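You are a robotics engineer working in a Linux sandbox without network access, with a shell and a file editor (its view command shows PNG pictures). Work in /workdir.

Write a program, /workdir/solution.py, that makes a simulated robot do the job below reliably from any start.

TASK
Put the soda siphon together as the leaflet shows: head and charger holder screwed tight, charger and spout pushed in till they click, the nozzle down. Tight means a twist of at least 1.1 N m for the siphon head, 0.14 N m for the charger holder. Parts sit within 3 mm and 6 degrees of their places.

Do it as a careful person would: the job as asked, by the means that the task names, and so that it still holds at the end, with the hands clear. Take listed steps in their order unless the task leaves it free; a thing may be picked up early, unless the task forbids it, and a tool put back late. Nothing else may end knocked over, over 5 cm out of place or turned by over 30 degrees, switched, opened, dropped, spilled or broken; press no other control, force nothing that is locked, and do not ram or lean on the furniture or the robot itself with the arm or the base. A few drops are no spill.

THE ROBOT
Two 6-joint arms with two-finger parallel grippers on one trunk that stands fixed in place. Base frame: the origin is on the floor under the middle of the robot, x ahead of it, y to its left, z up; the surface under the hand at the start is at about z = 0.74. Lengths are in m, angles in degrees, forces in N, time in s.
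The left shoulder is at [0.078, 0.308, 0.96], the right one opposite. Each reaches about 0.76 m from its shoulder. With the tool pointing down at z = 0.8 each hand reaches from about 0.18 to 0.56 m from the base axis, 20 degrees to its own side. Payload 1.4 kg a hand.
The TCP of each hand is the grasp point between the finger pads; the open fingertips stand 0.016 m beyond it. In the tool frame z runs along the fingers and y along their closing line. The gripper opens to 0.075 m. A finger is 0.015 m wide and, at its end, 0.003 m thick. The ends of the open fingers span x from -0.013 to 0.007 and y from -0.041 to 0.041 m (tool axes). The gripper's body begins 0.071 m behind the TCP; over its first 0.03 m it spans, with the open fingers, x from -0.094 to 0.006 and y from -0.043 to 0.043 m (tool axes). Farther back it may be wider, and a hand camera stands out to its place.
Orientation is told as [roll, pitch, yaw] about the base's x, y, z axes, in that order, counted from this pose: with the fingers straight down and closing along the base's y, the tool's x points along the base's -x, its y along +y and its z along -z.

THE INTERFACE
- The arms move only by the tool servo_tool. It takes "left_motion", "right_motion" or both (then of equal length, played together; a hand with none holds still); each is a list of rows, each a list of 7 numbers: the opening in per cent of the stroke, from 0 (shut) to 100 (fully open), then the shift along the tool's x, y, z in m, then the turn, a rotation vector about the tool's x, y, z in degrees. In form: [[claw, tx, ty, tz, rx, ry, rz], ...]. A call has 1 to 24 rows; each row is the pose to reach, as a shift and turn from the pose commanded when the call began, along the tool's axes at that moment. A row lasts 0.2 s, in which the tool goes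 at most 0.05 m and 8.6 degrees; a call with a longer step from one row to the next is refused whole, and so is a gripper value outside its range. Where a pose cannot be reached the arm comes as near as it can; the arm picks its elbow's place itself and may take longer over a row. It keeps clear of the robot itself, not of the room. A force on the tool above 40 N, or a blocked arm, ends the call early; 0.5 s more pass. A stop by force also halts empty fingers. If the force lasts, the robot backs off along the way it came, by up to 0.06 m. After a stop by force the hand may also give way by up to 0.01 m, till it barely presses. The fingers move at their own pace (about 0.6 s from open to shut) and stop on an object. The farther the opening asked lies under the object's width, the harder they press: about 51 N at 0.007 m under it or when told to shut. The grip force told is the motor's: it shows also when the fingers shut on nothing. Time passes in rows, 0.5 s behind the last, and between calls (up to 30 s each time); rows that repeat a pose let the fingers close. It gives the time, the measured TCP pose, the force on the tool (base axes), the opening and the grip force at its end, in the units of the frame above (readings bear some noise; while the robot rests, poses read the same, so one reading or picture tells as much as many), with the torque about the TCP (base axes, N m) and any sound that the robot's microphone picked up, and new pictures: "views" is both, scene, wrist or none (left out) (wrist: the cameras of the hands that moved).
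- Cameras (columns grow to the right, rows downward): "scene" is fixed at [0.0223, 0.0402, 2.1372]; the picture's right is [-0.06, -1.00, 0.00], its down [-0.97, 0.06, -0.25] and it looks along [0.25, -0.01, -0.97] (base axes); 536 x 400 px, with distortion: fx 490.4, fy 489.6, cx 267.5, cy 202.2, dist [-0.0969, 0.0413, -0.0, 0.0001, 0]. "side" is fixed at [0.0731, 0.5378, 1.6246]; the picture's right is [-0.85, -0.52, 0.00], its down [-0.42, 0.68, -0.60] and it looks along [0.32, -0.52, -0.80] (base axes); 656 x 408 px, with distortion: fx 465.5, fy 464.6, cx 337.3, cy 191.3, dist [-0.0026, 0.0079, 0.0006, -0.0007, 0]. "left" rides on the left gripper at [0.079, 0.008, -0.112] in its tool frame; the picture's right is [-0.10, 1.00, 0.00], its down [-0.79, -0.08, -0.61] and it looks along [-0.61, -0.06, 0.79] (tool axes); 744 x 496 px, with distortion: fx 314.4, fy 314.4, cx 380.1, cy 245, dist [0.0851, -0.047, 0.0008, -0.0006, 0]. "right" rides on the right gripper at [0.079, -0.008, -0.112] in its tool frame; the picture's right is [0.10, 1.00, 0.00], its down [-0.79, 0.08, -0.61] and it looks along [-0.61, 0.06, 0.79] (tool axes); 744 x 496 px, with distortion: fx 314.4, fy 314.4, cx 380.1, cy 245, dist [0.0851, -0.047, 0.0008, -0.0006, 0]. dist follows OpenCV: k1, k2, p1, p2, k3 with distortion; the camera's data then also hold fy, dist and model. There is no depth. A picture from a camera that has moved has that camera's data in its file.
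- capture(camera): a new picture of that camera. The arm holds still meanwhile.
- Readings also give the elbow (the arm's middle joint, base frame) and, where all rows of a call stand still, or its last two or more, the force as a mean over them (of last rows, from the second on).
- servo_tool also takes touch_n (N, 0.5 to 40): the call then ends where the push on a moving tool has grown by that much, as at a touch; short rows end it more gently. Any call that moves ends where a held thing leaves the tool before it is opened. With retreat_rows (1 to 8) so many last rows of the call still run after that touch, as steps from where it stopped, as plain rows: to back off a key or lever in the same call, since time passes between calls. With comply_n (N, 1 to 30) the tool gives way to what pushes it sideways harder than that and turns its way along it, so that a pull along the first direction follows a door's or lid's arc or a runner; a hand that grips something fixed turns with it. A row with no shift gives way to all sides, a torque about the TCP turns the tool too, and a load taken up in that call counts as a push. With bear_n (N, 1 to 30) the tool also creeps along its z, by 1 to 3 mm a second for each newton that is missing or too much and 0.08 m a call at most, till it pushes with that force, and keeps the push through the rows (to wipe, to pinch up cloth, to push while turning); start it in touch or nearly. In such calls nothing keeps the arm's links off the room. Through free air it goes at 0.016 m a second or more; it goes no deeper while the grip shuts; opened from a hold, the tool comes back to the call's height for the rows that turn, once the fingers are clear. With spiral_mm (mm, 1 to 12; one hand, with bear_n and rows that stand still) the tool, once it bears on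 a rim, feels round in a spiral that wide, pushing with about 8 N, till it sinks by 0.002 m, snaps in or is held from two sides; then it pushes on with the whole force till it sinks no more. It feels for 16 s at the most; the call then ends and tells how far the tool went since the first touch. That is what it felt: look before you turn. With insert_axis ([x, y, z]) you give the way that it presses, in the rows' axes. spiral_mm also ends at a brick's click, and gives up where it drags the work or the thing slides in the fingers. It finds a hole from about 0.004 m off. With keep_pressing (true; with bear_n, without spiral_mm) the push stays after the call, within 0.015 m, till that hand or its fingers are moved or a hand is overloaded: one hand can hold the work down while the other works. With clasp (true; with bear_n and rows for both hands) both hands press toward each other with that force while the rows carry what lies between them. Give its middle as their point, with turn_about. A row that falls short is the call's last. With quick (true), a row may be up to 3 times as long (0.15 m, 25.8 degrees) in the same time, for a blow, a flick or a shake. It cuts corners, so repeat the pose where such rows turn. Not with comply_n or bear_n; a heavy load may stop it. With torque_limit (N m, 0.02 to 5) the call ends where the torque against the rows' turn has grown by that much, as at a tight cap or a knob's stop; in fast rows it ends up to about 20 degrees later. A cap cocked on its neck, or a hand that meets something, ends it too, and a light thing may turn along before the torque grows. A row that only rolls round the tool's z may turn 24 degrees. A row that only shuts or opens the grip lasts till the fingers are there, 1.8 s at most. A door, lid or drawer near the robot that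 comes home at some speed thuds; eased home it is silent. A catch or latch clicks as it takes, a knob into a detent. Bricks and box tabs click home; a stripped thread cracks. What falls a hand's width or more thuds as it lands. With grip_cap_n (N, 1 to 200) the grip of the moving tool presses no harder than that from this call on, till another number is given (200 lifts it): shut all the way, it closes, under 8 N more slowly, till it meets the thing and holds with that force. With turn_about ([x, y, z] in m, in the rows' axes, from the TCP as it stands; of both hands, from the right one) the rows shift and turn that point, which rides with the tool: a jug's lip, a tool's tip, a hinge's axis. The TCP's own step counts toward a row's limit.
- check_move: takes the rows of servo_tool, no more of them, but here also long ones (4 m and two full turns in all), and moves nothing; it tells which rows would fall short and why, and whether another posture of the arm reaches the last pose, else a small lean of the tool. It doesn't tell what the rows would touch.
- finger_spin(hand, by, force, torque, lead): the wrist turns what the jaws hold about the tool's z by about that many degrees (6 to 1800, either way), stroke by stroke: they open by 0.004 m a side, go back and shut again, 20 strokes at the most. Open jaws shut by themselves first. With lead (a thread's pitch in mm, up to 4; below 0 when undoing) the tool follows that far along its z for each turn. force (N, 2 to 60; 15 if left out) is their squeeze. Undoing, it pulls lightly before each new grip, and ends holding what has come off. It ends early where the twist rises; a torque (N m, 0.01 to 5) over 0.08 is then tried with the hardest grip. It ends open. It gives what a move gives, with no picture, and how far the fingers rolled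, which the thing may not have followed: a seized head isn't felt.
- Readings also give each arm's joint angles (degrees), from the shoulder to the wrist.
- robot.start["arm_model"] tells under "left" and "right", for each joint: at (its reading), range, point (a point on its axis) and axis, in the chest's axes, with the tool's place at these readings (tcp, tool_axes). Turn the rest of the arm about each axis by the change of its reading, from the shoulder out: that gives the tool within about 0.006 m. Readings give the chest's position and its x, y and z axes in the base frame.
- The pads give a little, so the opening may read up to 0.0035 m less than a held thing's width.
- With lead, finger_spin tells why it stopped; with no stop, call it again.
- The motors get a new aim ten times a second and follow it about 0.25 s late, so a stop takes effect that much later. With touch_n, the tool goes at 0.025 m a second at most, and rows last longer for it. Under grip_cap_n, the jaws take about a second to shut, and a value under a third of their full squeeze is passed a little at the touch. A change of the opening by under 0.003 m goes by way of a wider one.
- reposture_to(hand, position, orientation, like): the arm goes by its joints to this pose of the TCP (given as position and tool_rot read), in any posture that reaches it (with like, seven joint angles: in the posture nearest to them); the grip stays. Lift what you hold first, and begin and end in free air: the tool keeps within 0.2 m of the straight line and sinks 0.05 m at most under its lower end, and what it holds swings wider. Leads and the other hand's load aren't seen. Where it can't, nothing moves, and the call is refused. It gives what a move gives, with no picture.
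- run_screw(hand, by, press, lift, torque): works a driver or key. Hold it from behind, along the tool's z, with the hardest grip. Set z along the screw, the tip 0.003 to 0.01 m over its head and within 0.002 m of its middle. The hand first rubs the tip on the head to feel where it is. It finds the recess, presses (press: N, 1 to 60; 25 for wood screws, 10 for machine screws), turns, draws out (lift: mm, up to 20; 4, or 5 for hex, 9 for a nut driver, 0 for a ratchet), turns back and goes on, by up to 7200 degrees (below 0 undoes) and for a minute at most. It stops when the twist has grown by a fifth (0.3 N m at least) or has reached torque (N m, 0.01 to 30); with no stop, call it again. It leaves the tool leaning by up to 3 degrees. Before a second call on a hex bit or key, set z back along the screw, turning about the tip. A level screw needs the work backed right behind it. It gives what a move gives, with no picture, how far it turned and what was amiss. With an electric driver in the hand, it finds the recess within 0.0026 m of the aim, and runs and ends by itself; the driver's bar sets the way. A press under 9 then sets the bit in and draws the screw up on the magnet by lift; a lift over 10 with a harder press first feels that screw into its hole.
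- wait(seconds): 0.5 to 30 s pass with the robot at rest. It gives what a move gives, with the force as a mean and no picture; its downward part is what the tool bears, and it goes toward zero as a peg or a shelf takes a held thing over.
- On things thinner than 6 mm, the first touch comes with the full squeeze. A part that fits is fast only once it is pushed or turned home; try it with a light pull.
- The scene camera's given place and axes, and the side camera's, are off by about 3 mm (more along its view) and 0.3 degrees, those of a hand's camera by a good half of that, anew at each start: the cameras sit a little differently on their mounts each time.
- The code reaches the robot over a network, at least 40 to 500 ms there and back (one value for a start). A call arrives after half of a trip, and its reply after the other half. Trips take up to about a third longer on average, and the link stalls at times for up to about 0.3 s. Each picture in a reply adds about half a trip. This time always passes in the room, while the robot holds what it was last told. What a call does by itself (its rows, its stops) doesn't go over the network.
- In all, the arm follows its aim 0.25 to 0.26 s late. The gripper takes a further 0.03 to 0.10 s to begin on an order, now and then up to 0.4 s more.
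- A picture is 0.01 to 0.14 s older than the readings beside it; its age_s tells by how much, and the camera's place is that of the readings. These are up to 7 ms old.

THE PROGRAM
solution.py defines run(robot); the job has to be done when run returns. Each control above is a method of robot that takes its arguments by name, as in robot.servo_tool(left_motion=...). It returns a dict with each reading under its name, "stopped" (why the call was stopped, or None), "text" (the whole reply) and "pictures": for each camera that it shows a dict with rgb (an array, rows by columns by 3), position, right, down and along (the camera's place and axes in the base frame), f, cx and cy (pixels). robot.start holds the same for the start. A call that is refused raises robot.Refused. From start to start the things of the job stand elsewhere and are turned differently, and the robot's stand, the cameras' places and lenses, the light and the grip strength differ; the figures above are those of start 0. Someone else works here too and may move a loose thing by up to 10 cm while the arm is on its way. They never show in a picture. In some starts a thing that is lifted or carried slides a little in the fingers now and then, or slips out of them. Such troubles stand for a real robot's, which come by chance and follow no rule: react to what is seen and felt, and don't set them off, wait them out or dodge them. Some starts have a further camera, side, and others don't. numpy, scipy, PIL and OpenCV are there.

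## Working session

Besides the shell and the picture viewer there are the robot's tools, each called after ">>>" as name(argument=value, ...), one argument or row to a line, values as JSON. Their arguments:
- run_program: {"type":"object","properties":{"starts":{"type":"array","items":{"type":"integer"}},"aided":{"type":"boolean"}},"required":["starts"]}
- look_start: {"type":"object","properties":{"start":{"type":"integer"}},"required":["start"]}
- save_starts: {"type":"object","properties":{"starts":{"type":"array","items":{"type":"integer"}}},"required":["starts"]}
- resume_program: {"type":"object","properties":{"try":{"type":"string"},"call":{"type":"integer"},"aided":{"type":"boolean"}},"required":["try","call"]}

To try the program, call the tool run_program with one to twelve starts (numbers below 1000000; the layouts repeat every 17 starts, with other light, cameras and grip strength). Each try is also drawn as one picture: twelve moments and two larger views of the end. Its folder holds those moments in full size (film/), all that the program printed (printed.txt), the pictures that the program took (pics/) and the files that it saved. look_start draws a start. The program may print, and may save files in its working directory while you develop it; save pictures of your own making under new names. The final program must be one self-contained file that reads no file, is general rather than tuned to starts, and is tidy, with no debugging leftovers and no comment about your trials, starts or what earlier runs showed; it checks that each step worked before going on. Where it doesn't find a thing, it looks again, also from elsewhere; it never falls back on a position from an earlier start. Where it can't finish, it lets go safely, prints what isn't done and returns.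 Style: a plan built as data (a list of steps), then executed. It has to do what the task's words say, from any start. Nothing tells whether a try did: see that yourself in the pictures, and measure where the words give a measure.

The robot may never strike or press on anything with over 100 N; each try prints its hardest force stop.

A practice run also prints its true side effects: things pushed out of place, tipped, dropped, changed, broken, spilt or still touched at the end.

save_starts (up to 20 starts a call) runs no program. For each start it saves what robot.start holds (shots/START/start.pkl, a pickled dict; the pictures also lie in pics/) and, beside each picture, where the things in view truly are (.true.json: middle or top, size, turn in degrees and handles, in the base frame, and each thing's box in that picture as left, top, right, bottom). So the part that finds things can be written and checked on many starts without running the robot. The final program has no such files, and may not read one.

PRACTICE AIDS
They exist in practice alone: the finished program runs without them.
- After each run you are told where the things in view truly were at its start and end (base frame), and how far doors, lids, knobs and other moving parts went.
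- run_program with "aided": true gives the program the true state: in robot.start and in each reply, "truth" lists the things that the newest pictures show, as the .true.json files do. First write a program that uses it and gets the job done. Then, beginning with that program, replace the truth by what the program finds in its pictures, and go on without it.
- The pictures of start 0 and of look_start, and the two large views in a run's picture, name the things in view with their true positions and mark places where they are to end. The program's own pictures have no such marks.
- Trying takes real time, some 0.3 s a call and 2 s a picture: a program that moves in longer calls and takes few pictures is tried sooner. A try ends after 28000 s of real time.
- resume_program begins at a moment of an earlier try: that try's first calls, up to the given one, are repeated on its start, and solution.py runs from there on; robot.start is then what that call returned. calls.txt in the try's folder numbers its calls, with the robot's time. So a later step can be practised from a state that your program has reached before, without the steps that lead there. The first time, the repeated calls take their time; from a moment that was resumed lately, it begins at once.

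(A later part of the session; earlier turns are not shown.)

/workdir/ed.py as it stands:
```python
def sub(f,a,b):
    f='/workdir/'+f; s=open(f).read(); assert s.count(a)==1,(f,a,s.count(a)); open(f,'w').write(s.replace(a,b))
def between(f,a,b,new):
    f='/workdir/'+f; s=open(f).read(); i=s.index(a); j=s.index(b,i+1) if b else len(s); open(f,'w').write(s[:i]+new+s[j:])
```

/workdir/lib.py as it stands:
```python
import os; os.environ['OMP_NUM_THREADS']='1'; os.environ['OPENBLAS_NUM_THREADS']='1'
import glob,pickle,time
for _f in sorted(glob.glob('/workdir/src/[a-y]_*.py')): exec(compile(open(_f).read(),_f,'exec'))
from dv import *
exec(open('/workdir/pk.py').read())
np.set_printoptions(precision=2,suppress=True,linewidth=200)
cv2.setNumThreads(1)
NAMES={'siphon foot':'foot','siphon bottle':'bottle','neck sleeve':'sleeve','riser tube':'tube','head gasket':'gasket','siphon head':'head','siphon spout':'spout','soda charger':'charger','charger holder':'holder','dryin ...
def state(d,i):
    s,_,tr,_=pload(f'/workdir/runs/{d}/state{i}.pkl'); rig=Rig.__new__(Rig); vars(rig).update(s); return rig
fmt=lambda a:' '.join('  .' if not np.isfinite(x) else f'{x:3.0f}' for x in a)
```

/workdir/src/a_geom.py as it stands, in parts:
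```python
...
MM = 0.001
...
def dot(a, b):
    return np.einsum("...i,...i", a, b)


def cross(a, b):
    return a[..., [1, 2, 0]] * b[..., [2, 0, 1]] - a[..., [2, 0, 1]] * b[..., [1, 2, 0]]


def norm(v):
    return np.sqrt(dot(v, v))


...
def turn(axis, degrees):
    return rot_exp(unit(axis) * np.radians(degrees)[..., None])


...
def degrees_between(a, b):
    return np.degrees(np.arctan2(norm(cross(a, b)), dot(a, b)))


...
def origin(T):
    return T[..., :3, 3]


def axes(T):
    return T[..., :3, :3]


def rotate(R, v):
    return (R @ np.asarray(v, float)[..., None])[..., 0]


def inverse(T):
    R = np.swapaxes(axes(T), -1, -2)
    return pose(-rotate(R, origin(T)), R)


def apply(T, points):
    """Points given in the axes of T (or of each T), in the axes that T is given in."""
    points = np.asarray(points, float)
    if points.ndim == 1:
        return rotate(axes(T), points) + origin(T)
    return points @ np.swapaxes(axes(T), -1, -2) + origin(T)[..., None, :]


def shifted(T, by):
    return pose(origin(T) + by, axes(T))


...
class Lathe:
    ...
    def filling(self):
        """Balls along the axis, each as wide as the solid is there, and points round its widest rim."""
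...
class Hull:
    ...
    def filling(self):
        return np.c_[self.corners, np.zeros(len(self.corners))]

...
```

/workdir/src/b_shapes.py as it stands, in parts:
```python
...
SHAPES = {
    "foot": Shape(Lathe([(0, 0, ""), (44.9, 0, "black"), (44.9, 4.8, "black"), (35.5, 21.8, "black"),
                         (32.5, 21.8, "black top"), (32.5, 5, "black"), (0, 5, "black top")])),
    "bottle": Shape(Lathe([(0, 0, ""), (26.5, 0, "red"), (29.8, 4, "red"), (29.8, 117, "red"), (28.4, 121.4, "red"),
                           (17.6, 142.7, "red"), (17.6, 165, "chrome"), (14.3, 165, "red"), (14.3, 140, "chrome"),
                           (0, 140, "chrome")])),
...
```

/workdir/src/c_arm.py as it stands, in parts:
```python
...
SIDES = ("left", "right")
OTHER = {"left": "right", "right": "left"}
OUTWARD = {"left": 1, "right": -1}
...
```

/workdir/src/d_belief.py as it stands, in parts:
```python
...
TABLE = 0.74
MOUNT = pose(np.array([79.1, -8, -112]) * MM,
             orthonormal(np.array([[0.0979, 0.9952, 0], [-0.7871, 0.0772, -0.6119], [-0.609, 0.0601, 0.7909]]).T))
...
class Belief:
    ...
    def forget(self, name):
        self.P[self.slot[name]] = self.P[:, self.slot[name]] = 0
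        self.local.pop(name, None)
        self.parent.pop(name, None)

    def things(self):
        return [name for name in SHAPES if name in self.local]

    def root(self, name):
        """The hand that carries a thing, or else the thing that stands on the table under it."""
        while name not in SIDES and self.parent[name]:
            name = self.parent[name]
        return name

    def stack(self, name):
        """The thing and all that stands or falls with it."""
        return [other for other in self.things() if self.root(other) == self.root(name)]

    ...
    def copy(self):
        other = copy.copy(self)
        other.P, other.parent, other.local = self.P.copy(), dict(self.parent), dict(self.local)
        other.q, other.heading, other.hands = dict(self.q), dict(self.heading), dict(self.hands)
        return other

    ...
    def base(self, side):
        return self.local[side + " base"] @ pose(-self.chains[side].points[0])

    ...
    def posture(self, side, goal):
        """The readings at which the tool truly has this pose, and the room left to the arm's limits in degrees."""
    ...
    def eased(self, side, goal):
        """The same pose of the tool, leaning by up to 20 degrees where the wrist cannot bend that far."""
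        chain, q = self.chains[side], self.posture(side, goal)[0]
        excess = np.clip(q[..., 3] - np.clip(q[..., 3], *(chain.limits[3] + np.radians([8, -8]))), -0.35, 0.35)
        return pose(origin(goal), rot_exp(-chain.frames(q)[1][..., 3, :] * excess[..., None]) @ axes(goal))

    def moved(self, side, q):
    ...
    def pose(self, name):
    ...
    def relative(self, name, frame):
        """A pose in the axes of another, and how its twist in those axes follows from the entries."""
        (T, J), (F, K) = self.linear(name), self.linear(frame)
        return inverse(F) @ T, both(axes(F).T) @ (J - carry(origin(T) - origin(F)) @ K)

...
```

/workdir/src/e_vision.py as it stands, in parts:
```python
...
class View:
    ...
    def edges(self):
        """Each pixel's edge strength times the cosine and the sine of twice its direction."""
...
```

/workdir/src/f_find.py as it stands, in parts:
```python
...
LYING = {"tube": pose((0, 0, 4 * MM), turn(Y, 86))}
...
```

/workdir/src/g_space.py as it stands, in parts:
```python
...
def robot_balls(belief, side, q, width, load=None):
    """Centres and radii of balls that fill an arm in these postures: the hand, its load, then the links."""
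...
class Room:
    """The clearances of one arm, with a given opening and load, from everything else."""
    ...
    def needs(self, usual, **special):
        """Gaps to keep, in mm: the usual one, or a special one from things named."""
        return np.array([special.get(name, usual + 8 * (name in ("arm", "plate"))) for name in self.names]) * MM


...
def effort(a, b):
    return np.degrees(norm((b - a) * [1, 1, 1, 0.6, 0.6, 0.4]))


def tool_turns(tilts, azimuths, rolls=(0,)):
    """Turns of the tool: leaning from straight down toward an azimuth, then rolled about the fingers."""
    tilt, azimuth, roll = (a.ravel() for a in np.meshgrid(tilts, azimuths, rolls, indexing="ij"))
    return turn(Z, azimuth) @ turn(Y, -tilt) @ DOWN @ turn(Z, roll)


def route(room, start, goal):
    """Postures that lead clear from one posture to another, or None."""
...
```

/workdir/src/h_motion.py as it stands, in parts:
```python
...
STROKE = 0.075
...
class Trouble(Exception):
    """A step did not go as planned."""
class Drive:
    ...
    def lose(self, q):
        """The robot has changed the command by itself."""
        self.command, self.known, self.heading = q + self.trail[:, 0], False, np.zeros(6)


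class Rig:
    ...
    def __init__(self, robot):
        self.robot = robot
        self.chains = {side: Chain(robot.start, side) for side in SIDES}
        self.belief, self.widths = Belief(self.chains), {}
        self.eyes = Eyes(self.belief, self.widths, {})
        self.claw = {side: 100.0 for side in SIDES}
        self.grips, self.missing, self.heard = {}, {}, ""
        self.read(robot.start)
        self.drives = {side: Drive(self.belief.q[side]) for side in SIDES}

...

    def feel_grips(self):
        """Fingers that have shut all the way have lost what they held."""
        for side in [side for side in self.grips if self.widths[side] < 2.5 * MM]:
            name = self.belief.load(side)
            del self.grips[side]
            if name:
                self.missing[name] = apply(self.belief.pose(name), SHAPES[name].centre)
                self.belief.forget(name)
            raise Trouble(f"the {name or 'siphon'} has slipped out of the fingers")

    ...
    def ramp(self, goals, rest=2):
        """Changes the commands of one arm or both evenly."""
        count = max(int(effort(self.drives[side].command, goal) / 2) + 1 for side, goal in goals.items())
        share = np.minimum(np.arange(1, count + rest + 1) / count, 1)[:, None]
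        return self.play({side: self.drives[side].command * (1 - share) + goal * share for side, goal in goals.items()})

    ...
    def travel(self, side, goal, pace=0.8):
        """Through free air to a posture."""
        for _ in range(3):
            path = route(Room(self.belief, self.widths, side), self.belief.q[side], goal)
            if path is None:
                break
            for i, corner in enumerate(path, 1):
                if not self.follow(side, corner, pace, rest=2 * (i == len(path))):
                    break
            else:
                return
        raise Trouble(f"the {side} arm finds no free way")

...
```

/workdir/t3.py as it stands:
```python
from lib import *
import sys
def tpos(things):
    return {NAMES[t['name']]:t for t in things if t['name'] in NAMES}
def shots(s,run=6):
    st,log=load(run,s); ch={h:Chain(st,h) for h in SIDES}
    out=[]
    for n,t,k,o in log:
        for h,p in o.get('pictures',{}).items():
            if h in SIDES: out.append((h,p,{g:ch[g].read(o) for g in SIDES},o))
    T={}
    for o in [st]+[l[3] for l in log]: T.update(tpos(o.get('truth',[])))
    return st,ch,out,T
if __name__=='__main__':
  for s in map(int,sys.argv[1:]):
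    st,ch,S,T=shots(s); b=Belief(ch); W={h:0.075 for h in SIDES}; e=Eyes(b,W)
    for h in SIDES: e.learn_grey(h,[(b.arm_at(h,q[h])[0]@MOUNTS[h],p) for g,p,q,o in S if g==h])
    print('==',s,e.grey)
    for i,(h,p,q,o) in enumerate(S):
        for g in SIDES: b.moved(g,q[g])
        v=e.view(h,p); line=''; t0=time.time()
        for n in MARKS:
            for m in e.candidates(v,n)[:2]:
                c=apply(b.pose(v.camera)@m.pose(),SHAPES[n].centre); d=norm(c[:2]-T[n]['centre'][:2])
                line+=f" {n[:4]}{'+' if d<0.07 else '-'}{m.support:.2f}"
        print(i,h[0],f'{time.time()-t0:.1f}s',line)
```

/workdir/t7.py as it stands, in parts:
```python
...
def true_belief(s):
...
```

```bash
cd /workdir; ls runs shots; ls runs/023 | head -30; cat dv.py t7.py t4.py; cat truth.py | head -60
```

```text
runs:
002_start0
003_start0
004_start0
004_start15
005_start0
006_start1
006_start10
006_start11
006_start12
006_start2
006_start3
006_start4
006_start5
006_start6
006_start7
006_start8
006_start9
007_start9
008_start9
009_start4
009_start9
010_start9
011_start9
012_start9
013_start1
013_start4
013_start9
014_start10
014_start6
014_start9
015_start10
015_start9
016_start9
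017_start9
018_start9
019_start9
020_start9
021_start9
022_start9
023_start9

shots:
0
1
10
11
12
13
14
15
16
2
3
4
5
6
7
8
9
import pickle,glob,numpy as np,cv2
def load(n):
    f=sorted(glob.glob(f'/workdir/runs/{int(n):03d}_*/log.pkl'))[0]
    return pickle.load(open(f,'rb'))
def pics(n,cams=('left','right')):
    st,log=load(n); out=[]
    for name,tag,kw,o in log:
        for c,p in o.get('pictures',{}).items():
            if c in cams: out.append((c,p,o,tag))
    return out
def sheet(ims,cols,name):
    ims=list(ims); H=max(i.shape[0] for i in ims); W=max(i.shape[1] for i in ims)
    ims=[np.pad(i,((0,H-i.shape[0]),(0,W-i.shape[1]),(0,0))) for i in ims]
    while len(ims)%cols: ims.append(np.zeros_like(ims[0]))
    cv2.imwrite(name,np.vstack([np.hstack(ims[i:i+cols]) for i in range(0,len(ims),cols)])[...,::-1])
def crop(im,cx,cy,w,h,s=2,flip=True):
    x=int(np.clip(cx-w/2,0,im.shape[1]-w)); y=int(np.clip(cy-h/2,0,im.shape[0]-h))
    c=cv2.resize(im[y:y+h,x:x+w],None,fx=s,fy=s,interpolation=cv2.INTER_CUBIC)
    return np.ascontiguousarray(c[::-1,::-1]) if flip else c
def load(n,s='*'):
    f=sorted(glob.glob(f'/workdir/runs/{int(n):03d}_start{s}/log.pkl'))[0]
    return pickle.load(open(f,'rb'))
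def grid(im,x0,y0,w,h,s,step=20,gamma=0.6):
    c=cv2.resize((255*(im[y0:y0+h,x0:x0+w]/255.)**gamma).astype(np.uint8),None,fx=s,fy=s,interpolation=cv2.INTER_CUBIC)
    for x in range((x0+step-1)//step*step,x0+w,step):
        for y in range((y0+step-1)//step*step,y0+h,step):
            cv2.circle(c,(int((x-x0+.5)*s),int((y-y0+.5)*s)),1,(255,0,0),-1)
        cv2.putText(c,str(x),(int((x-x0+.5)*s)-12,10),0,0.38,(0,0,255),1)
    for y in range((y0+step-1)//step*step,y0+h,step): cv2.putText(c,str(y),(0,int((y-y0+.5)*s)+4),0,0.38,(0,0,255),1)
    return c
def calls(d):
    f=open(f'/workdir/runs/{d}/calls.pkl','rb'); out=[]
    while True:
        try: out.append(pickle.load(f))
        except EOFError: return out
def plot(series,name,W=1400,h=150):
    ims=[]
    for title,ys in series:
        im=np.full((h,W,3),255,np.uint8); ys=np.atleast_2d(ys); lo,hi=ys.min(),ys.max(); hi=max(hi,lo+1e-9)
        f=lambda y:(h-8-(y-lo)/(hi-lo)*(h-16))
        cv2.line(im,(0,int(f(0))),(W,int(f(0))),(200,200,200))
        for y,c in zip(ys,[(255,0,0),(0,0,255),(0,150,0),(0,0,0)]):
            p=np.c_[np.linspace(5,W-5,len(y)),f(y)].astype(np.int32); cv2.polylines(im,[p],False,c)
            for u in p: cv2.circle(im,tuple(u.tolist()),1,c,-1)
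        cv2.putText(im,f'{title} {lo:.2f}..{hi:.2f}',(5,12),0,0.45,(0,0,0)); im[-1]=0; ims.append(im)
    cv2.imwrite(name,np.vstack(ims)[...,::-1])
from lib import *
from truth import truth
import sys,types
def true_belief(s):
    st=pickle.load(open(f'shots/{s}/start.pkl','rb')); ch={h:Chain(st,h) for h in SIDES}; b=Belief(ch)
    for h in SIDES: b.moved(h,b.posture(h,PARKED[h])[0])
    for n,t in truth(s).items():
        if n not in NAMES: continue
        n=NAMES[n]; c=np.array(t['centre']); R=turn(Z,t['yaw'])
        if n=='leaflet': T=pose((c[0]-0.085,c[1],TABLE))
        elif n=='tube':
            R=R@turn(Z,-90)@turn(Y,t['tilt']); T=pose(c-R@np.array([0,0,.09]),R); T[2,3]=TABLE+(0.004 if t['tilt']>50 else 0.007)
        else:
            k={'head':(19.5e-3,12.8e-3,.034),'spout':(-.0155,0,-.0095)}.get(n,SHAPES[n].centre); T=pose(c-R@np.array(k),R)
            if n!='spout': T[2,3]=TABLE
            else: T[2,3]=TABLE+0.047
        b.put(n,T,spread(1,1))
    return types.SimpleNamespace(belief=b,widths={h:0.075 for h in SIDES})
def tilt(c): return degrees_between(c.grasp[:3,2],-Z)*(1 if c.grasp[2,0]<0 else -1)
if __name__=='__main__':
  for s in range(17):
    rig=true_belief(s); b=rig.belief; t0=time.time(); line=f'{s:2d} '
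    b.put('foot',pose((float(sys.argv[1]),float(sys.argv[2]),TABLE)),spread(1,1))
    for n in list(PARTS)[1:]:
        if n not in b.local: line+=f'{n[:4]} ?    '; continue
        g=seats_of(b,n)
        if n=='spout': g=b.pose('head')@SPINS@PARTS[n].seat
        c=choose(rig,n,g,PARTS[n].entry); line+=f'{n[:4]} {c.side[0]}{tilt(c):4.0f} {c.cost:4.1f} | '
        b.put(n,inverse(b.pose(PARTS[n].base))@(b.pose(PARTS[n].base)@PARTS[n].seat),spread(1,1),PARTS[n].base)
    print(line,f'{time.time()-t0:.0f}s')
from t3 import *
def centre(b,n):
    T=b.pose(n); c={'head':(19.5e-3,12.8e-3,.034),'spout':(-.0155,0,-.0095),'leaflet':(.085,0,.13)}.get(n,SHAPES[n].centre); return apply(T,np.array(c))
def report(b,T):
    ns=[n for n in b.things() if n in T]; A=np.array([centre(b,n)[:2] for n in ns]); B=np.array([T[n]['centre'][:2] for n in ns]); w=np.array([n not in('leaflet','tube','spout') for n in ns])
    for _ in range(3):
        a,bb=A[w]-A[w].mean(0),B[w]-B[w].mean(0); th=np.arctan2((a[:,0]*bb[:,1]-a[:,1]*bb[:,0]).sum(),(a*bb).sum()); R=np.array([[np.cos(th),-np.sin(th)],[np.sin(th),np.cos(th)]])
        E=norm((A-A[w].mean(0))@R.T+B[w].mean(0)-B)*1000; w=w&(E<max(5,2*np.median(E[w])))
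    return f"shift {(B[w].mean(0)-A[w].mean(0))*1000} {np.degrees(th):.1f} "+' '.join(f'{n[:4]} {e:.1f}' for n,e in zip(ns,E))+' MISSING '*(len(b.things())<11)+' '.join(n for n in SHAPES if n not in b.local)
def survey(s,run=6):
    st,ch,S,T=shots(s,run); b=Belief(ch); W={h:0.075 for h in SIDES}; e=Eyes(b,W,{}); sh=[]
    for h,p,q,o in S:
        for g in SIDES: b.moved(g,q[g])
        sh.append(Shot(e,h,p))
    read_survey(e,sh); return e,sh,T
if __name__=='__main__':
  for s in map(int,sys.argv[1:]):
    t0=time.time(); e,sh,T=survey(s); print(s,f'{time.time()-t0:.0f}s',report(e.belief,T))
import json,glob,pickle,numpy as np
def truth(s):
    out={}
    for f in glob.glob(f'shots/{s}/pics/*.true.json'):
        for t in json.load(open(f))['things']:
            out.setdefault(t['name'],t)
    return out
if __name__=='__main__':
  import sys
  for s in range(17):
    d=pickle.load(open(f'shots/{s}/start.pkl','rb'))
    t=truth(s)
    print('==',s,'L',d['left_position'],'R',d['right_position'],'chest',d['chest position'],'scene',d['pictures']['scene']['position'],d['pictures']['scene']['f'],'side' in d['pictures'], d['pictures']['right']['f'],d['pictures']['right']['rgb'].shape)
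    for n in ['siphon foot','siphon bottle','neck sleeve','riser tube','head gasket','siphon head','siphon spout','soda charger','charger holder','drying block']:
        if n in t: print('   ',n.ljust(15),t[n]['centre'],t[n]['yaw'],t[n]['tilt'],t[n]['size'],t[n]['foot_top_z'])ls: cannot access 'runs/023': No such file or directory
```

View /workdir/start0/pics/000_side.png

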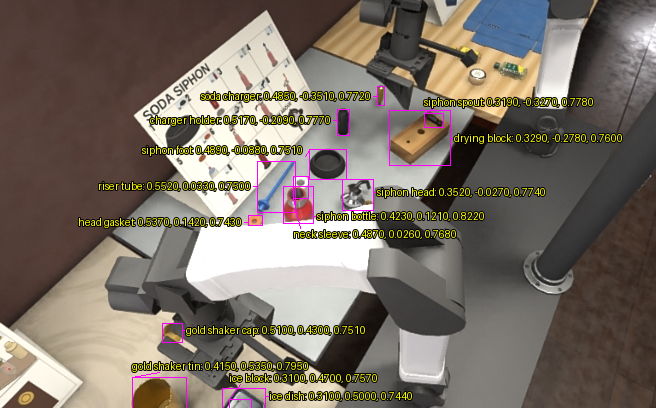

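```bash
cd /workdir; cat > t16.py <<'E'
from t7 import *
for s in range(17):
    b=true_belief(s).belief
    print(f'{s:2d}',' '.join(f"{n[:4]} {apply(b.pose(n),SHAPES[n].centre)[0]*100:2.0f},{apply(b.pose(n),SHAPES[n].centre)[1]*100:3.0f}"+('^' if n=='tube' and b.pose(n)[2,2]>.5 else '') if n in b.local else f'{n[:4]}  ?    ' for n in ['foot','bottle','sleeve','tube','gasket','head','spout','charger','holder','block']), 'leaf',(origin(b.pose('leaflet'))[:2]*100).round() if 'leaflet' in b.local else '')
E
python3 t16.py; cat runs/015_start9/log.txt | grep "^==" 
```

```text
 0 foot 49, -9 bott 42, 12 slee 49,  3 tube 55,  3 gask 54, 14 head 35, -2 spou 32,-33 char 48,-35 hold 52,-21 bloc 33,-28 leaf 
 1 foot 40,  6 bott 34, 20 slee 32, -5 tube 36,-16^ gask 36, 32 head 47,-16 spou 35,-23 char 38, -5 hold 49,-28 bloc 35,-18 leaf [56.  3.]
 2 foot 39,  5 bott 31, -6 slee 28,-14 tube 26,-26 gask 33, 19 head 57,-43 spou 45,-26 char 43,-10 hold 36,-34 bloc 42,-22 leaf [ 55. -12.]
 3 foot 41, -3 bott 27,  3 slee 37, 11 tube 23, -9 gask 34, 20 head 35,-27 spou 24,-32 char 44,-34 hold 44,-14 bloc 23,-27 leaf [51. -7.]
 4 foot 36, -2 bott 48, 12 slee 26, -6 tube 51,-48 gask 28, 13 head 46,-21 spou 35,-30 char 35,-11 hold 23,-27 bloc 35,-25 leaf [ 56. -12.]
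 5 foot 41,  3 bott 53, 12 slee 36,-15 tube 28,-19 gask 29, 15 head 28, -2 spou 34,-32 char 31,-14 hold 26,-38 bloc 34,-27 leaf 
 6 foot 46,  3 bott 42, 17 slee 28, 14 tube 28, -5 gask 48, 33 head 34,-35 spou 43,-19 char 49,-27 hold 50,-12 bloc 42,-14 leaf [56.  1.]
 7 foot 49, 24 bott 42, 11 slee 24, 14 tube 29, -6 gask 25,  3 head 39, -1 spou 34,-27 char 42,-14 hold 25,-19 bloc 34,-22 leaf [56. -2.]
 8 foot 46,-15 bott 50, 15 slee 41,  2 tube 30,-10 gask 37,  9 head 44,-29 spou 32,-38 char 48,-41 hold 32,-21 bloc 30,-34 leaf [ 56. -12.]
 9 foot 35, -9 bott 43, 23 slee 36,  6 tube 47,  7 gask 45,  1 head 50,-13 spou 39,-32 char 49,-41 hold 33,-42 bloc 39,-27 leaf 
10 foot 36,  8 bott 49, 14 slee 40, 19 tube 50,  4 gask 44, 30 head 47,-12 spou 36,-19 char 44,-29 hold 53,-21 bloc 34,-14 leaf [56.  4.]
11 foot 22,-10 bott 21, 13 slee 32, -7 tube 44,-10 gask 34, 18 head 42,-34 spou 22,-31 char 33,-37 hold 26,-46 bloc 24,-26 leaf [ 51. -12.]
12 foot 37,  6 bott 32, 28 slee 42, 17 tube 22,-17 gask 21, 27 head 41,-14 spou 28,-18 char 25,  1 hold 30,-31 bloc 28,-13 leaf [51.  3.]
13 foot 27, -5 bott 33, 10 slee 25,  9 tube 42, -1 gask 43,-11 head 42,-40 spou 33,-28 char 20,-30 hold 18,-24 bloc 30,-24 leaf [50. -6.]
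14 foot 41,  5 bott 49, 18 slee 31, -2 tube 52, -2 gask 41, 25 head 47,-22 spou 34,-27 char 46,-41 hold 39,-34 bloc 35,-22 leaf [61. -9.]
15 foot 40, 11 bott 28,  8 slee 20,  6 tube 35, -4 gask 21, 17 head 44,-21 spou 29,-22 char 25,-28 hold 24, -1 bloc 29,-17 leaf [50. 10.]
16 foot 34, 19 bott 39,-17 slee 39, -8 tube 49,  1 gask 33, -7 head 45,-32 spou 36,-36 char 30,-16 hold 56,-34 bloc 35,-31 leaf [56. -7.]
== step 0 survey [] after call 0 real 0s cpu 1
== step 1 centre_foot [] after call 20 real 41s cpu 20
== step 2 fit ['bottle'] after call 38 real 75s cpu 21
== step 3 fit ['sleeve'] after call 72 real 133s cpu 26
== step 4 fit ['tube'] after call 107 real 190s cpu 31
== step 5 fit ['gasket'] after call 155 real 279s cpu 38
== step 6 fit ['head'] after call 213 real 364s cpu 46
== end after call 250 real 425s
```

```bash
cd /workdir; cat > src/i_plan.py <<'E'


# ---------------------------------------------------------------- the parts, and where to take them

@dataclasses.dataclass(frozen=True)
class Grip:
    """The middle between the fingers' contacts, the width there and how far the fingertips
    reach past it, in mm; and the leans of the tool that suit it, in degrees."""
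    at: tuple
    width: float
    bite: float
    tilts: tuple
    cost: float = 0.0
    slant: float = 0.0
    yaw: float = 0.0
    flips: tuple = (0, 180)

    def grasps(self):
        """The tool's poses in the part's axes. A shallow bite is taken with the fingers' leading corner."""
        R = tool_turns(self.tilts, [0], self.flips)
        corner = max(5.5 - self.bite, 0) * np.clip(-4 * R[:, 2, 0], -1, 1)
        return (pose(np.array(self.at) * MM, turn(Z, self.yaw) @ turn(X, self.slant) @ R)
                @ pose((np.outer(-corner, X) + (self.bite - 16) * Z) * MM))

    def opening(self):
        return min(STROKE, (self.width + 20) * MM)

    def middle(self):
        return (16 - self.bite) * MM * Z


@dataclasses.dataclass(frozen=True)
class Part:
    """How a part is held and how it goes on its base. It enters along its own axis `way`, over `entry` mm,
    with `play` mm to spare at the mouth, and is let go `over` mm short of its seat; below 0 it is pressed.
    Meanwhile the helping hand has the grip `hold` on the siphon."""
    grips: tuple
    base: str = None
    seat: np.ndarray = None
    entry: float = 0.0
    play: float = 0.0
    over: float = 0.0
    way: tuple = (0, 0, -1)
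    round: bool = True
    snaps: bool = False
    hold: Grip = None

    def seats(self):
        return self.seat @ (SPINS if self.way[2] else SPINS[:1])


@dataclasses.dataclass(frozen=True)
class Thread:
    """How a part is screwed on: it sinks by `pitch` mm a turn and `travel` mm in all. From a twist of `snug` N m on
    it is turned in steps of `step` degrees toward a twist of `aim`; `enough` makes it tight."""
    grip: Grip
    hold: Grip
    pitch: float
    travel: float
    snug: float
    enough: float
    aim: float
    step: float


def seat(x, y, z, yaw=0):
    return pose(np.array([x, y, z]) * MM, turn(Z, yaw))


def spins(degrees):
    return pose(R=turn(Z, degrees))


WORKER, HELPER = "right", "left"
BODY = Grip((0, 0, 95), 59.6, 17, (76, 80), flips=(180,))
COLLAR = Grip((0, 0, 164.5), 49.6, 16, (72, 76, 80), flips=(180,))
PARTS = {
    "foot": Part((Grip((0, 35.6, 16), 8.5, 4.5, (0, 15, 30), slant=14),)),
    "bottle": Part((Grip((0, 0, 154), 35.2, 10, (0, 10, 20, 30, 45)), Grip((0, 0, 85), 59.6, 14, (60, 75, 90), 3)),
                   "foot", seat(0, 0, 5), 17, 2.5, -3),
    "sleeve": Part((Grip((0, 0, 53), 35.2, 5, (0, 10, 20, 30, 45, 60, 75)),), "bottle", seat(0, 0, 115), 50, 2.3, 4),
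    "tube": Part((Grip((0, 0, 152.5), 29.6, 5, (30, 40, 50, 60, 70, 80, 95)), Grip((0, 0, 112), 8, 6, (60, 85, 110, 125))),
                 "sleeve", seat(0, 0, -94), 150, 5, 9),
    "gasket": Part((Grip((0, 0, 3.6), 32, 2.2, (0, 10, 20, 30)),), "tube", seat(0, 0, 155), 16, 2.2, 0.5),
    "head": Part((Grip((0, 0, 46.5), 36, 4, (0, 10, -10, 20, -20, 30, -30), yaw=90),), "bottle", seat(0, 0, 162), 30, 2.5, -1,
                 round=False),
    "spout": Part((Grip((-17, 0, 0), 16.2, 5, (0, 15, -15, 30, -30, 45, -45)),), "head", seat(0, -32.3, 45, 90), 12, 1.3, 0,
                  (1, 0, 0), round=False, snaps=True, hold=COLLAR),
    "charger": Part((Grip((0, 0, 42), 17.8, 14, (0, 10, 20, 30, 45)), Grip((0, 0, 45), 17.8, 6.5, (30, 45, 60, 75), 1)),
                    "head", seat(52, 0, 45), 10, 2, 0, snaps=True, hold=COLLAR),
    "holder": Part((Grip((0, 0, 48), 30.2, 13, (0, 10, 20, 30, 45, 60, 75)),), "head", seat(52, 0, 47.3), 63, 2.5, -1,
                   hold=COLLAR),
}
THREADS = {
    "head": Thread(Grip((0, 0, 46.5), 36, 4, (10, 15, 20), yaw=90, flips=(0,)), BODY, 3, 8.6, 0.3, 1.25, 1.5, 5),
    "holder": Thread(Grip((0, 0, 50), 30.2, 10, (10, 15, 20, 25), flips=(0,)), COLLAR, 2, 5.5, 0.1, 0.22, 0.34, 3),
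}
SPINS = spins(np.arange(0, 360, 15))
STAND_OFF = 0.055
LIFT = 0.045
HOVER = 0.018
PARKED = {side: pose((0.25, 0.35 * OUTWARD[side], 1.0), tool_turns([8], [0])[0]) for side in SIDES}


def backed(tool, distance):
    return tool @ pose(-distance * Z)


def leaning(tools):
    return degrees_between(tools[..., :3, 2], -Z) / 30


def yaw_of(T):
    return np.degrees(np.arctan2(T[..., 1, 0], T[..., 0, 0]))


def off_seat(belief, name):
    """How far a part is short of its seat and beside it, in mm, and by how many degrees it leans there."""
    part = PARTS[name]
    T, mouth = inverse(part.seat) @ belief.relative(name, part.base)[0], -np.array(part.way) * part.entry * MM
    off = (apply(T, mouth) - mouth) / MM
    return -off @ part.way, norm(cross(off, np.array(part.way))), degrees_between(T[:3, 2], Z)


def seated(belief, name, sunk=0.0):
    if name not in belief.local or belief.parent[name] != PARTS[name].base:
        return False
    short, beside, lean = off_seat(belief, name)
    return abs(short + sunk) < 3 and beside < 3 and lean < 5


def rate(room, tools, **near):
    """A cost for each row of tool poses; infinite where one is out of reach or too near to something.
    Things named may come as near as given, in mm."""
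    q, free = room.belief.posture(room.side, tools)
    free = free.min(-1)
    cost, chosen = np.full(free.shape, np.inf), free > 2
    if chosen.any():
        gaps = room.gaps(q[chosen].reshape(-1, 6)).reshape(chosen.sum(), tools.shape[-3], -1).min(1)
        least, easy = room.needs(4, **near), room.needs(22, **{name: gap + 0.1 for name, gap in near.items()})
        cost[chosen] = np.where((gaps >= least).all(1), 5 * ramp(free[chosen], 14, 2) ** 2
                                + 6 * (ramp(gaps, easy, least) ** 2).sum(1), np.inf)
    return cost


def room_for(rig, side, **options):
    """The room as it will be with the other arm out of the way, unless that arm is holding something."""
    belief, other = rig.belief.copy(), OTHER[side]
    if other not in rig.grips:
        belief.moved(other, belief.posture(other, PARKED[other])[0])
    return Room(belief, rig.widths, side, **options)


def rate_grasps(rig, side, grip, tools, lift=0.0, without=(), **near):
    """Costs of coming to these tool poses with open fingers, and of lifting from there."""
    stations = [tools, rig.belief.eased(side, backed(tools, STAND_OFF))] + [shifted(tools, lift * Z)] * (lift > 0)
    return rate(room_for(rig, side, width=grip.opening(), without=without), np.stack(stations, -3), **near)


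def rate_picks(rig, side, name, grip):
    """For each grasp of a grip, the cost of taking a part with it and the best turn of it about the part."""
    belief, part = rig.belief, PARTS[name]
    T = belief.pose(name)
    turns = spins(np.degrees(np.arctan2(T[2, 1], T[2, 0]))) @ SPINS if part.round else SPINS[:1]
    tools = T @ turns @ grip.grasps()[:, None]
    near = {other: -2.5 for other in belief.stack(name)} | {"table": 0.3, name: 0.5}
    if name == "spout":
        near["block"] = 0.5
    cost = rate_grasps(rig, side, grip, tools, LIFT, **near) + leaning(tools) + grip.cost
    cost += (abs(T[2, 2]) < 0.7) * 40 * np.abs(tools[..., 2, 1])
    return cost.min(1), turns[cost.argmin(1)]


def rate_placings(rig, side, name, grip, grasps, goals, entry=0):
    """Costs by grasp and by pose that the part may be put in: on its base if it enters there, else on the table."""
    part, tools = PARTS[name], goals @ grasps[:, None]
    out = (-rotate(axes(goals), part.way) if entry else Z) * (entry * MM + HOVER)
    near = {other: -2.5 for other in rig.belief.stack(part.base)} if entry else {}
    stations = [tools, shifted(tools, out / 2), shifted(tools, out), rig.belief.eased(side, backed(tools, 0.04))]
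    room = room_for(rig, side, width=(grip.width + 12) * MM, without=[name])
    return rate(room, np.stack(stations, 2), table=0.3, **near) + leaning(tools)


@dataclasses.dataclass
class Choice:
    cost: float
    side: str
    grip: Grip
    grasp: np.ndarray
    spin: np.ndarray


def choose(rig, name, goals, entry=0, sides=SIDES):
    """The best hand and grasp to take a part and put it in one of the goal poses."""
    choices = []
    for side, grip in itertools.product(sides, PARTS[name].grips):
        cost, turns = rate_picks(rig, side, name, grip)
        cost += rate_placings(rig, side, name, grip, grip.grasps(), goals, entry).min(1)
        choices.append(Choice(cost.min(), side, grip, grip.grasps()[cost.argmin()], turns[cost.argmin()]))
    return min(choices, key=lambda choice: choice.cost)


def choose_hold(rig, grip, without=()):
    """The cost of the best hold on the bottle from the side, and that grasp."""
    grasps = (spins(np.arange(0, 360, 3)) @ grip.grasps()[:, None]).reshape(-1, 4, 4)
    cost = rate_grasps(rig, HELPER, grip, rig.belief.pose("bottle") @ grasps, without=without, bottle=2, head=3, table=6)
    return cost.min(), grasps[cost.argmin()]


def choose_stroke(rig, name, grip, wanted):
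    """The grasp from which a part can be turned farthest toward so many degrees clockwise, and how far that is.
    The head leaves room for the fingers on two sides only."""
    turns = -np.sign(wanted) * np.arange(0, 360, 5)
    grasps = spins(turns) @ grip.grasps()[:, None]
    cost = rate_grasps(rig, WORKER, grip, rig.belief.pose(name) @ grasps, without=[name, "charger"] * (name == "holder")
                       or [name])
    ahead = sliding_window_view(np.tile(cost, 2), len(turns), 1)[:, :len(turns)]
    reach = np.minimum(5 * (np.cumsum(ahead, -1) < np.inf).sum(-1) - 5, abs(wanted))
    askew = 0 if PARTS[name].round else np.abs((turns + 90) % 180 - 90)
    merit = np.where(askew <= 20, reach - 1.5 * askew - 2 * cost, -np.inf)
    best = np.unravel_index(merit.argmax(), merit.shape)
    if not np.isfinite(merit[best]) or reach[best] <= 0:
        raise Trouble(f"the hand has no room to turn the {name}")
    return grasps[best], np.sign(wanted) * reach[best]


# ---------------------------------------------------------------- places on the table

def inside_table(belief, points):
    """How far points are from the table's edges; the leaflet stands at the middle of its back."""
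    x, y = np.moveaxis(points - origin(belief.pose("leaflet")), -1, 0)[:2]
    return np.minimum(np.minimum(x + 0.355, -x), 0.38 - np.abs(y))


def crowding(belief, name, poses, others):
    """For each pose, the gap that a thing would have to some others and to the table's edges."""
    centres, radii = apply(poses, SHAPES[name].filling[:, :3]), SHAPES[name].filling[:, 3]
    gaps = [SHAPES[other].gap(belief.pose(other), centres, radii, 0.15) for other in others]
    return np.min(gaps + [inside_table(belief, centres) - radii], (0, -1))


def off_work(name, poses, spots):
    """The gap between a thing and the siphon on its spot, or the hand that holds it while that thing still waits."""
    offsets = (apply(poses, SHAPES[name].filling[:, :3]) - spots[..., None, :]) * [1, 1, 0]
    if name not in PARTS or PARTS[name].hold:
        arm = turn(Z, 60) @ X
        offsets = offsets - np.clip(offsets @ arm, 0, 0.25)[..., None] * arm
    return (norm(offsets) - SHAPES[name].filling[:, 3]).min(-1) - 0.045


def choose_spot(belief):
    """Where to build the siphon, in reach of both hands, and the parts that are in the way there."""
    x, y = (a.ravel() for a in np.meshgrid(np.arange(0.24, 0.385, 0.005), np.arange(-0.12, 0.045, 0.005)))
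    spots = np.vstack([origin(belief.pose("foot")), np.c_[x, y, 0 * x + TABLE]])
    cost = norm((spots[:, :2] - (0.30, -0.05)) / 0.055) ** 2 + 2 * (np.arange(len(spots)) > 0)
    cost += 20 * ramp(norm(spots[:, :2] - (0.06, -0.30)), 0.39, 0.44) + 50 * ramp(inside_table(belief, spots), 0.07, 0.045)
    gaps = {name: off_work(name, belief.pose(name), spots) for name in belief.things() if name not in ("foot", "leaflet")}
    for name, gap in gaps.items():
        cost += 2.5 * ramp(gap, 0.05, 0.015) ** 2 + (gap < 0.015) * {"block": 50, "spout": 50, "charger": 8}.get(name, 1.5)
    best = cost.argmin()
    return spots[best], [name for name in PARTS if name in gaps and name != "spout" and gaps[name][best] < 0.015]


def free_place(rig, name, onward=()):
    """Poses on the table that a part can be brought to, and from which one of the onward hands can bring it to its seat."""
    belief, part = rig.belief, PARTS[name]
    rest = LYING.get(name, np.eye(4))
    rest = shifted(rest, -apply(rest, SHAPES[name].centre) * [1, 1, 0])
    x, y = (a.ravel() for a in np.meshgrid(np.arange(0.22, 0.50, 0.025), np.arange(-0.36, 0.37, 0.03)))
    places = pose(np.c_[x, y, 0 * x + TABLE])[:, None] @ SPINS[::2] @ rest
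    places = places.reshape(-1, 1, 4, 4) if name in LYING else places
    gaps = np.minimum(crowding(belief, name, places, set(belief.things()) - {name}), off_work(name, places, rig.spot) - 0.015)
    crowded = 8 * ramp(gaps.min(1), 0.06, 0.012) ** 2
    order = np.argsort(crowded + norm(origin(places[:, 0]) - origin(belief.pose(name))) + np.arange(len(places)) % 7 / 3)
    chosen = order[crowded[order] < 8][:480 // places.shape[1]]
    hand = belief.root(name)
    ends = [[(0, hand, rig.grips[hand], inverse(belief.local[name]))] if hand in SIDES else
            [(cost, side, grip, grasp) for side in SIDES if side not in rig.grips for grip in part.grips
             for cost, grasp in zip(rate_picks(rig, side, name, grip)[0], grip.grasps())]]
    if onward:
        seats = belief.pose(part.base) @ part.seats()
        ends.append([(cost, side, grip, grasp) for side in onward for grip in part.grips for cost, grasp in zip(
            rate_placings(rig, side, name, grip, grip.grasps(), seats, part.entry).min(1) + grip.cost, grip.grasps())])
    total = crowded[chosen] + 3 * norm(origin(places[chosen, 0]) - origin(belief.pose(name)))
    for options in ends:
        total += np.min([cost + rate_placings(rig, side, name, grip, grasp[None], places[chosen].reshape(-1, 4, 4))
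                        .reshape(len(chosen), -1).min(1) for cost, side, grip, grasp in sorted(options, key=lambda o: o[0])[:7]], 0)
    if not np.isfinite(total.min(initial=np.inf)):
        raise Trouble(f"there is no place to put the {name} down")
    return places[chosen[total.argmin()]]


# ---------------------------------------------------------------- places to look from

GAZE = pose(origin(MOUNT) * [1, 0, 1], turn(Y, -21))


def viewpoint(rig, side, points, doubt=None, subject=(), later=None, distances=(0.17, 0.24), tilts=(15, 35, 55, 72)):
    """The posture from which a hand's camera shows some points of a subject unhidden and takes most of the doubt
    away, or None. It stays clear of the other arm, also in the posture that this will take later."""
    belief, other = rig.belief, OTHER[side]
    turns = tool_turns(tilts, np.arange(0, 360, 20), (0, 60, -60, 120, -120))
    gazes = np.concatenate([backed(pose(points.mean(0), turns), distance) for distance in distances])
    tools = gazes @ inverse(GAZE)
    cost = rate(Room(belief, rig.widths, side), tools[:, None])
    if later is not None:
        ahead = belief.copy()
        ahead.moved(other, later)
        cost = np.maximum(cost, rate(Room(ahead, rig.widths, side), tools[:, None]))
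    free = np.isfinite(cost)
    if not free.any():
        return None
    q, eyes, along = belief.posture(side, tools[free])[0], origin(gazes[free]), gazes[free][:, :3, 2]
    balls = [np.column_stack(robot_balls(belief, other, belief.q[other], rig.widths[other]))]
    balls += [np.c_[apply(belief.pose(n), SHAPES[n].filling[:, :3]), SHAPES[n].filling[:, 3]]
              for n in belief.things() if n not in subject]
    balls = np.vstack(balls)
    offsets, spans = balls[:, :3] - points[:, None], (eyes[:, None] - points)[:, :, None]
    nearest = np.clip(dot(offsets, spans) / dot(spans, spans), 0, 1)[..., None] * spans
    cost = cost[free] + 12 * ramp((norm(offsets - nearest) - balls[:, 3]).min(-1), 0.02, 0).mean(1)
    if doubt is not None:
        grain = (norm(eyes - points.mean(0)) * 0.004)[:, None, None]
        told = (np.eye(3) - 0.95 * along[:, :, None] * along[:, None]) / grain ** 2
        left = np.linalg.inv(np.linalg.inv(doubt + (0.1 * MM) ** 2 * np.eye(3)) + told)
        cost += 8 * np.sqrt(np.linalg.eigvalsh(left)[:, -1]) / MM
    return q[np.argmin(cost + effort(belief.q[side], q) / 80)]
E
python3 - <<'E'
from ed import *
sub('src/i_plan.py','''    cost = rate_grasps(rig, WORKER, grip, rig.belief.pose(name) @ grasps, without=[name, "charger"] * (name == "holder")
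                       or [name])
''','''    cost = rate_grasps(rig, WORKER, grip, rig.belief.pose(name) @ grasps, without=[name], tube=-9, gasket=-9)
''')
sub('src/h_motion.py','''            path = route(Room(self.belief, self.widths, side), self.belief.q[side], goal)
''','''            width = max(self.widths[side], self.claw[side] / 100 * STROKE)
            path = route(Room(self.belief, self.widths, side, width), self.belief.q[side], goal)
''')
sub('src/h_motion.py','''        self.grips, self.missing, self.heard = {}, {}, ""
''','''        self.grips, self.missing, self.heard, self.spot = {}, {}, "", None
''')
sub('src/h_motion.py','''            if name:
                self.missing[name] = apply(self.belief.pose(name), SHAPES[name].centre)
                self.belief.forget(name)
''','''            if name:
                self.lose(name)
''')
sub('src/h_motion.py','''    def feel_grips(self):''','''    def lose(self, name):
        """A thing has to be looked for, near where it last was."""
        self.missing[name] = apply(self.belief.pose(name), SHAPES[name].centre)
        self.belief.forget(name)

    def feel_grips(self):''')
E
grep -n "a 1[0-9] \|a [0-9] " runs/018_start9/log.txt | tail -22 | cut -c1-200
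```

```text
19:   a 0 roll -82.3 lag [ 0.4  0.6  1.  -1.8 -0.5  2.1] 0.3 -0.22 [(32.0, 0), (28.0, 0)] None
21:   a 1 roll -82.0 lag [ 0.2  0.7  0.9 -2.1 -0.5  3.8] 0.63 -0.51 [(32.0, 0), (28.0, 0)] None
23:   a 2 roll -81.6 lag [ 0.1  0.5  1.2 -2.7 -0.5  5.5] 0.96 -0.85 [(32.0, 0), (28.0, 0)] None
25:   a 3 roll -80.3 lag [ 0.   0.6  1.  -2.6 -0.4  6.3] 1.08 -0.96 [(32.0, 0), (28.0, 0)] None
27:   a 4 roll -77.9 lag [-0.   0.5  1.2 -2.8 -0.6  5.9] 1.0 -0.94 [(32.0, 0), (28.0, 0)] None
29:   a 5 roll -75.0 lag [ 0.   0.4  1.3 -2.7 -0.5  5.1] 0.91 -0.74 [(32.0, 0), (28.0, 0)] None
31:   a 6 roll -70.3 lag [-0.   0.4  1.2 -2.1 -0.4  2.4] 0.39 -0.3 [(32.0, 0), (28.0, 0)] None
33:   a 7 roll -69.5 lag [ 0.   0.3  1.4 -2.4 -0.2  3.7] 0.58 -0.51 [(32.0, 0), (28.0, 0)] None
35:   a 8 roll -68.2 lag [ 0.   0.2  1.5 -2.6 -0.   4.5] 0.74 -0.64 [(32.0, 0), (28.0, 0)] None
37:   a 9 roll -66.9 lag [ 0.   0.4  1.3 -2.5  0.2  5.2] 0.9 -0.79 [(32.0, 0), (28.0, 0)] None
39:   a 10 roll -65.6 lag [-0.2  0.3  1.5 -2.7  0.2  5.9] 1.08 -0.96 [(32.0, 0), (28.0, 0)] None
41:   a 11 roll -64.2 lag [-0.2  0.6  1.  -2.5  0.3  6.5] 1.15 -1.02 [(31.0, 0), (28.0, 0)] None
43:   a 12 roll -62.9 lag [-0.2  0.5  1.2 -2.7  0.5  7.3] 1.31 -1.16 [(30.0, 0), (28.0, 0)] None
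45:   a 13 roll -61.5 lag [-0.2  0.4  1.4 -2.9  0.6  7.9] 1.4 -1.25 [(29.0, 0), (28.0, 0)] None
47:   a 14 roll -59.6 lag [-0.4  0.3  1.5 -3.   0.3  8. ] 1.45 -1.29 [(28.0, 1), (28.0, 0)] None
49:   a 15 roll -57.8 lag [-0.4  0.7  1.  -2.6  0.6  8.3] 1.48 -1.22 [(27.0, 1), (27.0, 1)] None
51:   a 16 roll -56.0 lag [-0.4  0.6  1.1 -2.6  0.7  8.4] 1.45 -1.3 [(27.0, 1), (27.0, 1)] None
53:   a 17 roll -54.5 lag [-0.4  0.4  1.3 -2.8  0.8  8.9] 1.53 -1.34 [(26.0, 1), (26.0, 1)] None
55:   a 18 roll -51.8 lag [-0.4  0.4  1.4 -2.7  0.9  8.3] 1.42 -1.27 [(25.0, 0), (26.0, 0)] None
57:   a 19 roll -49.4 lag [-0.4  0.4  1.4 -2.4  0.9  7.8] 1.36 -1.2 [(25.0, 0), (26.0, 0)] None
```

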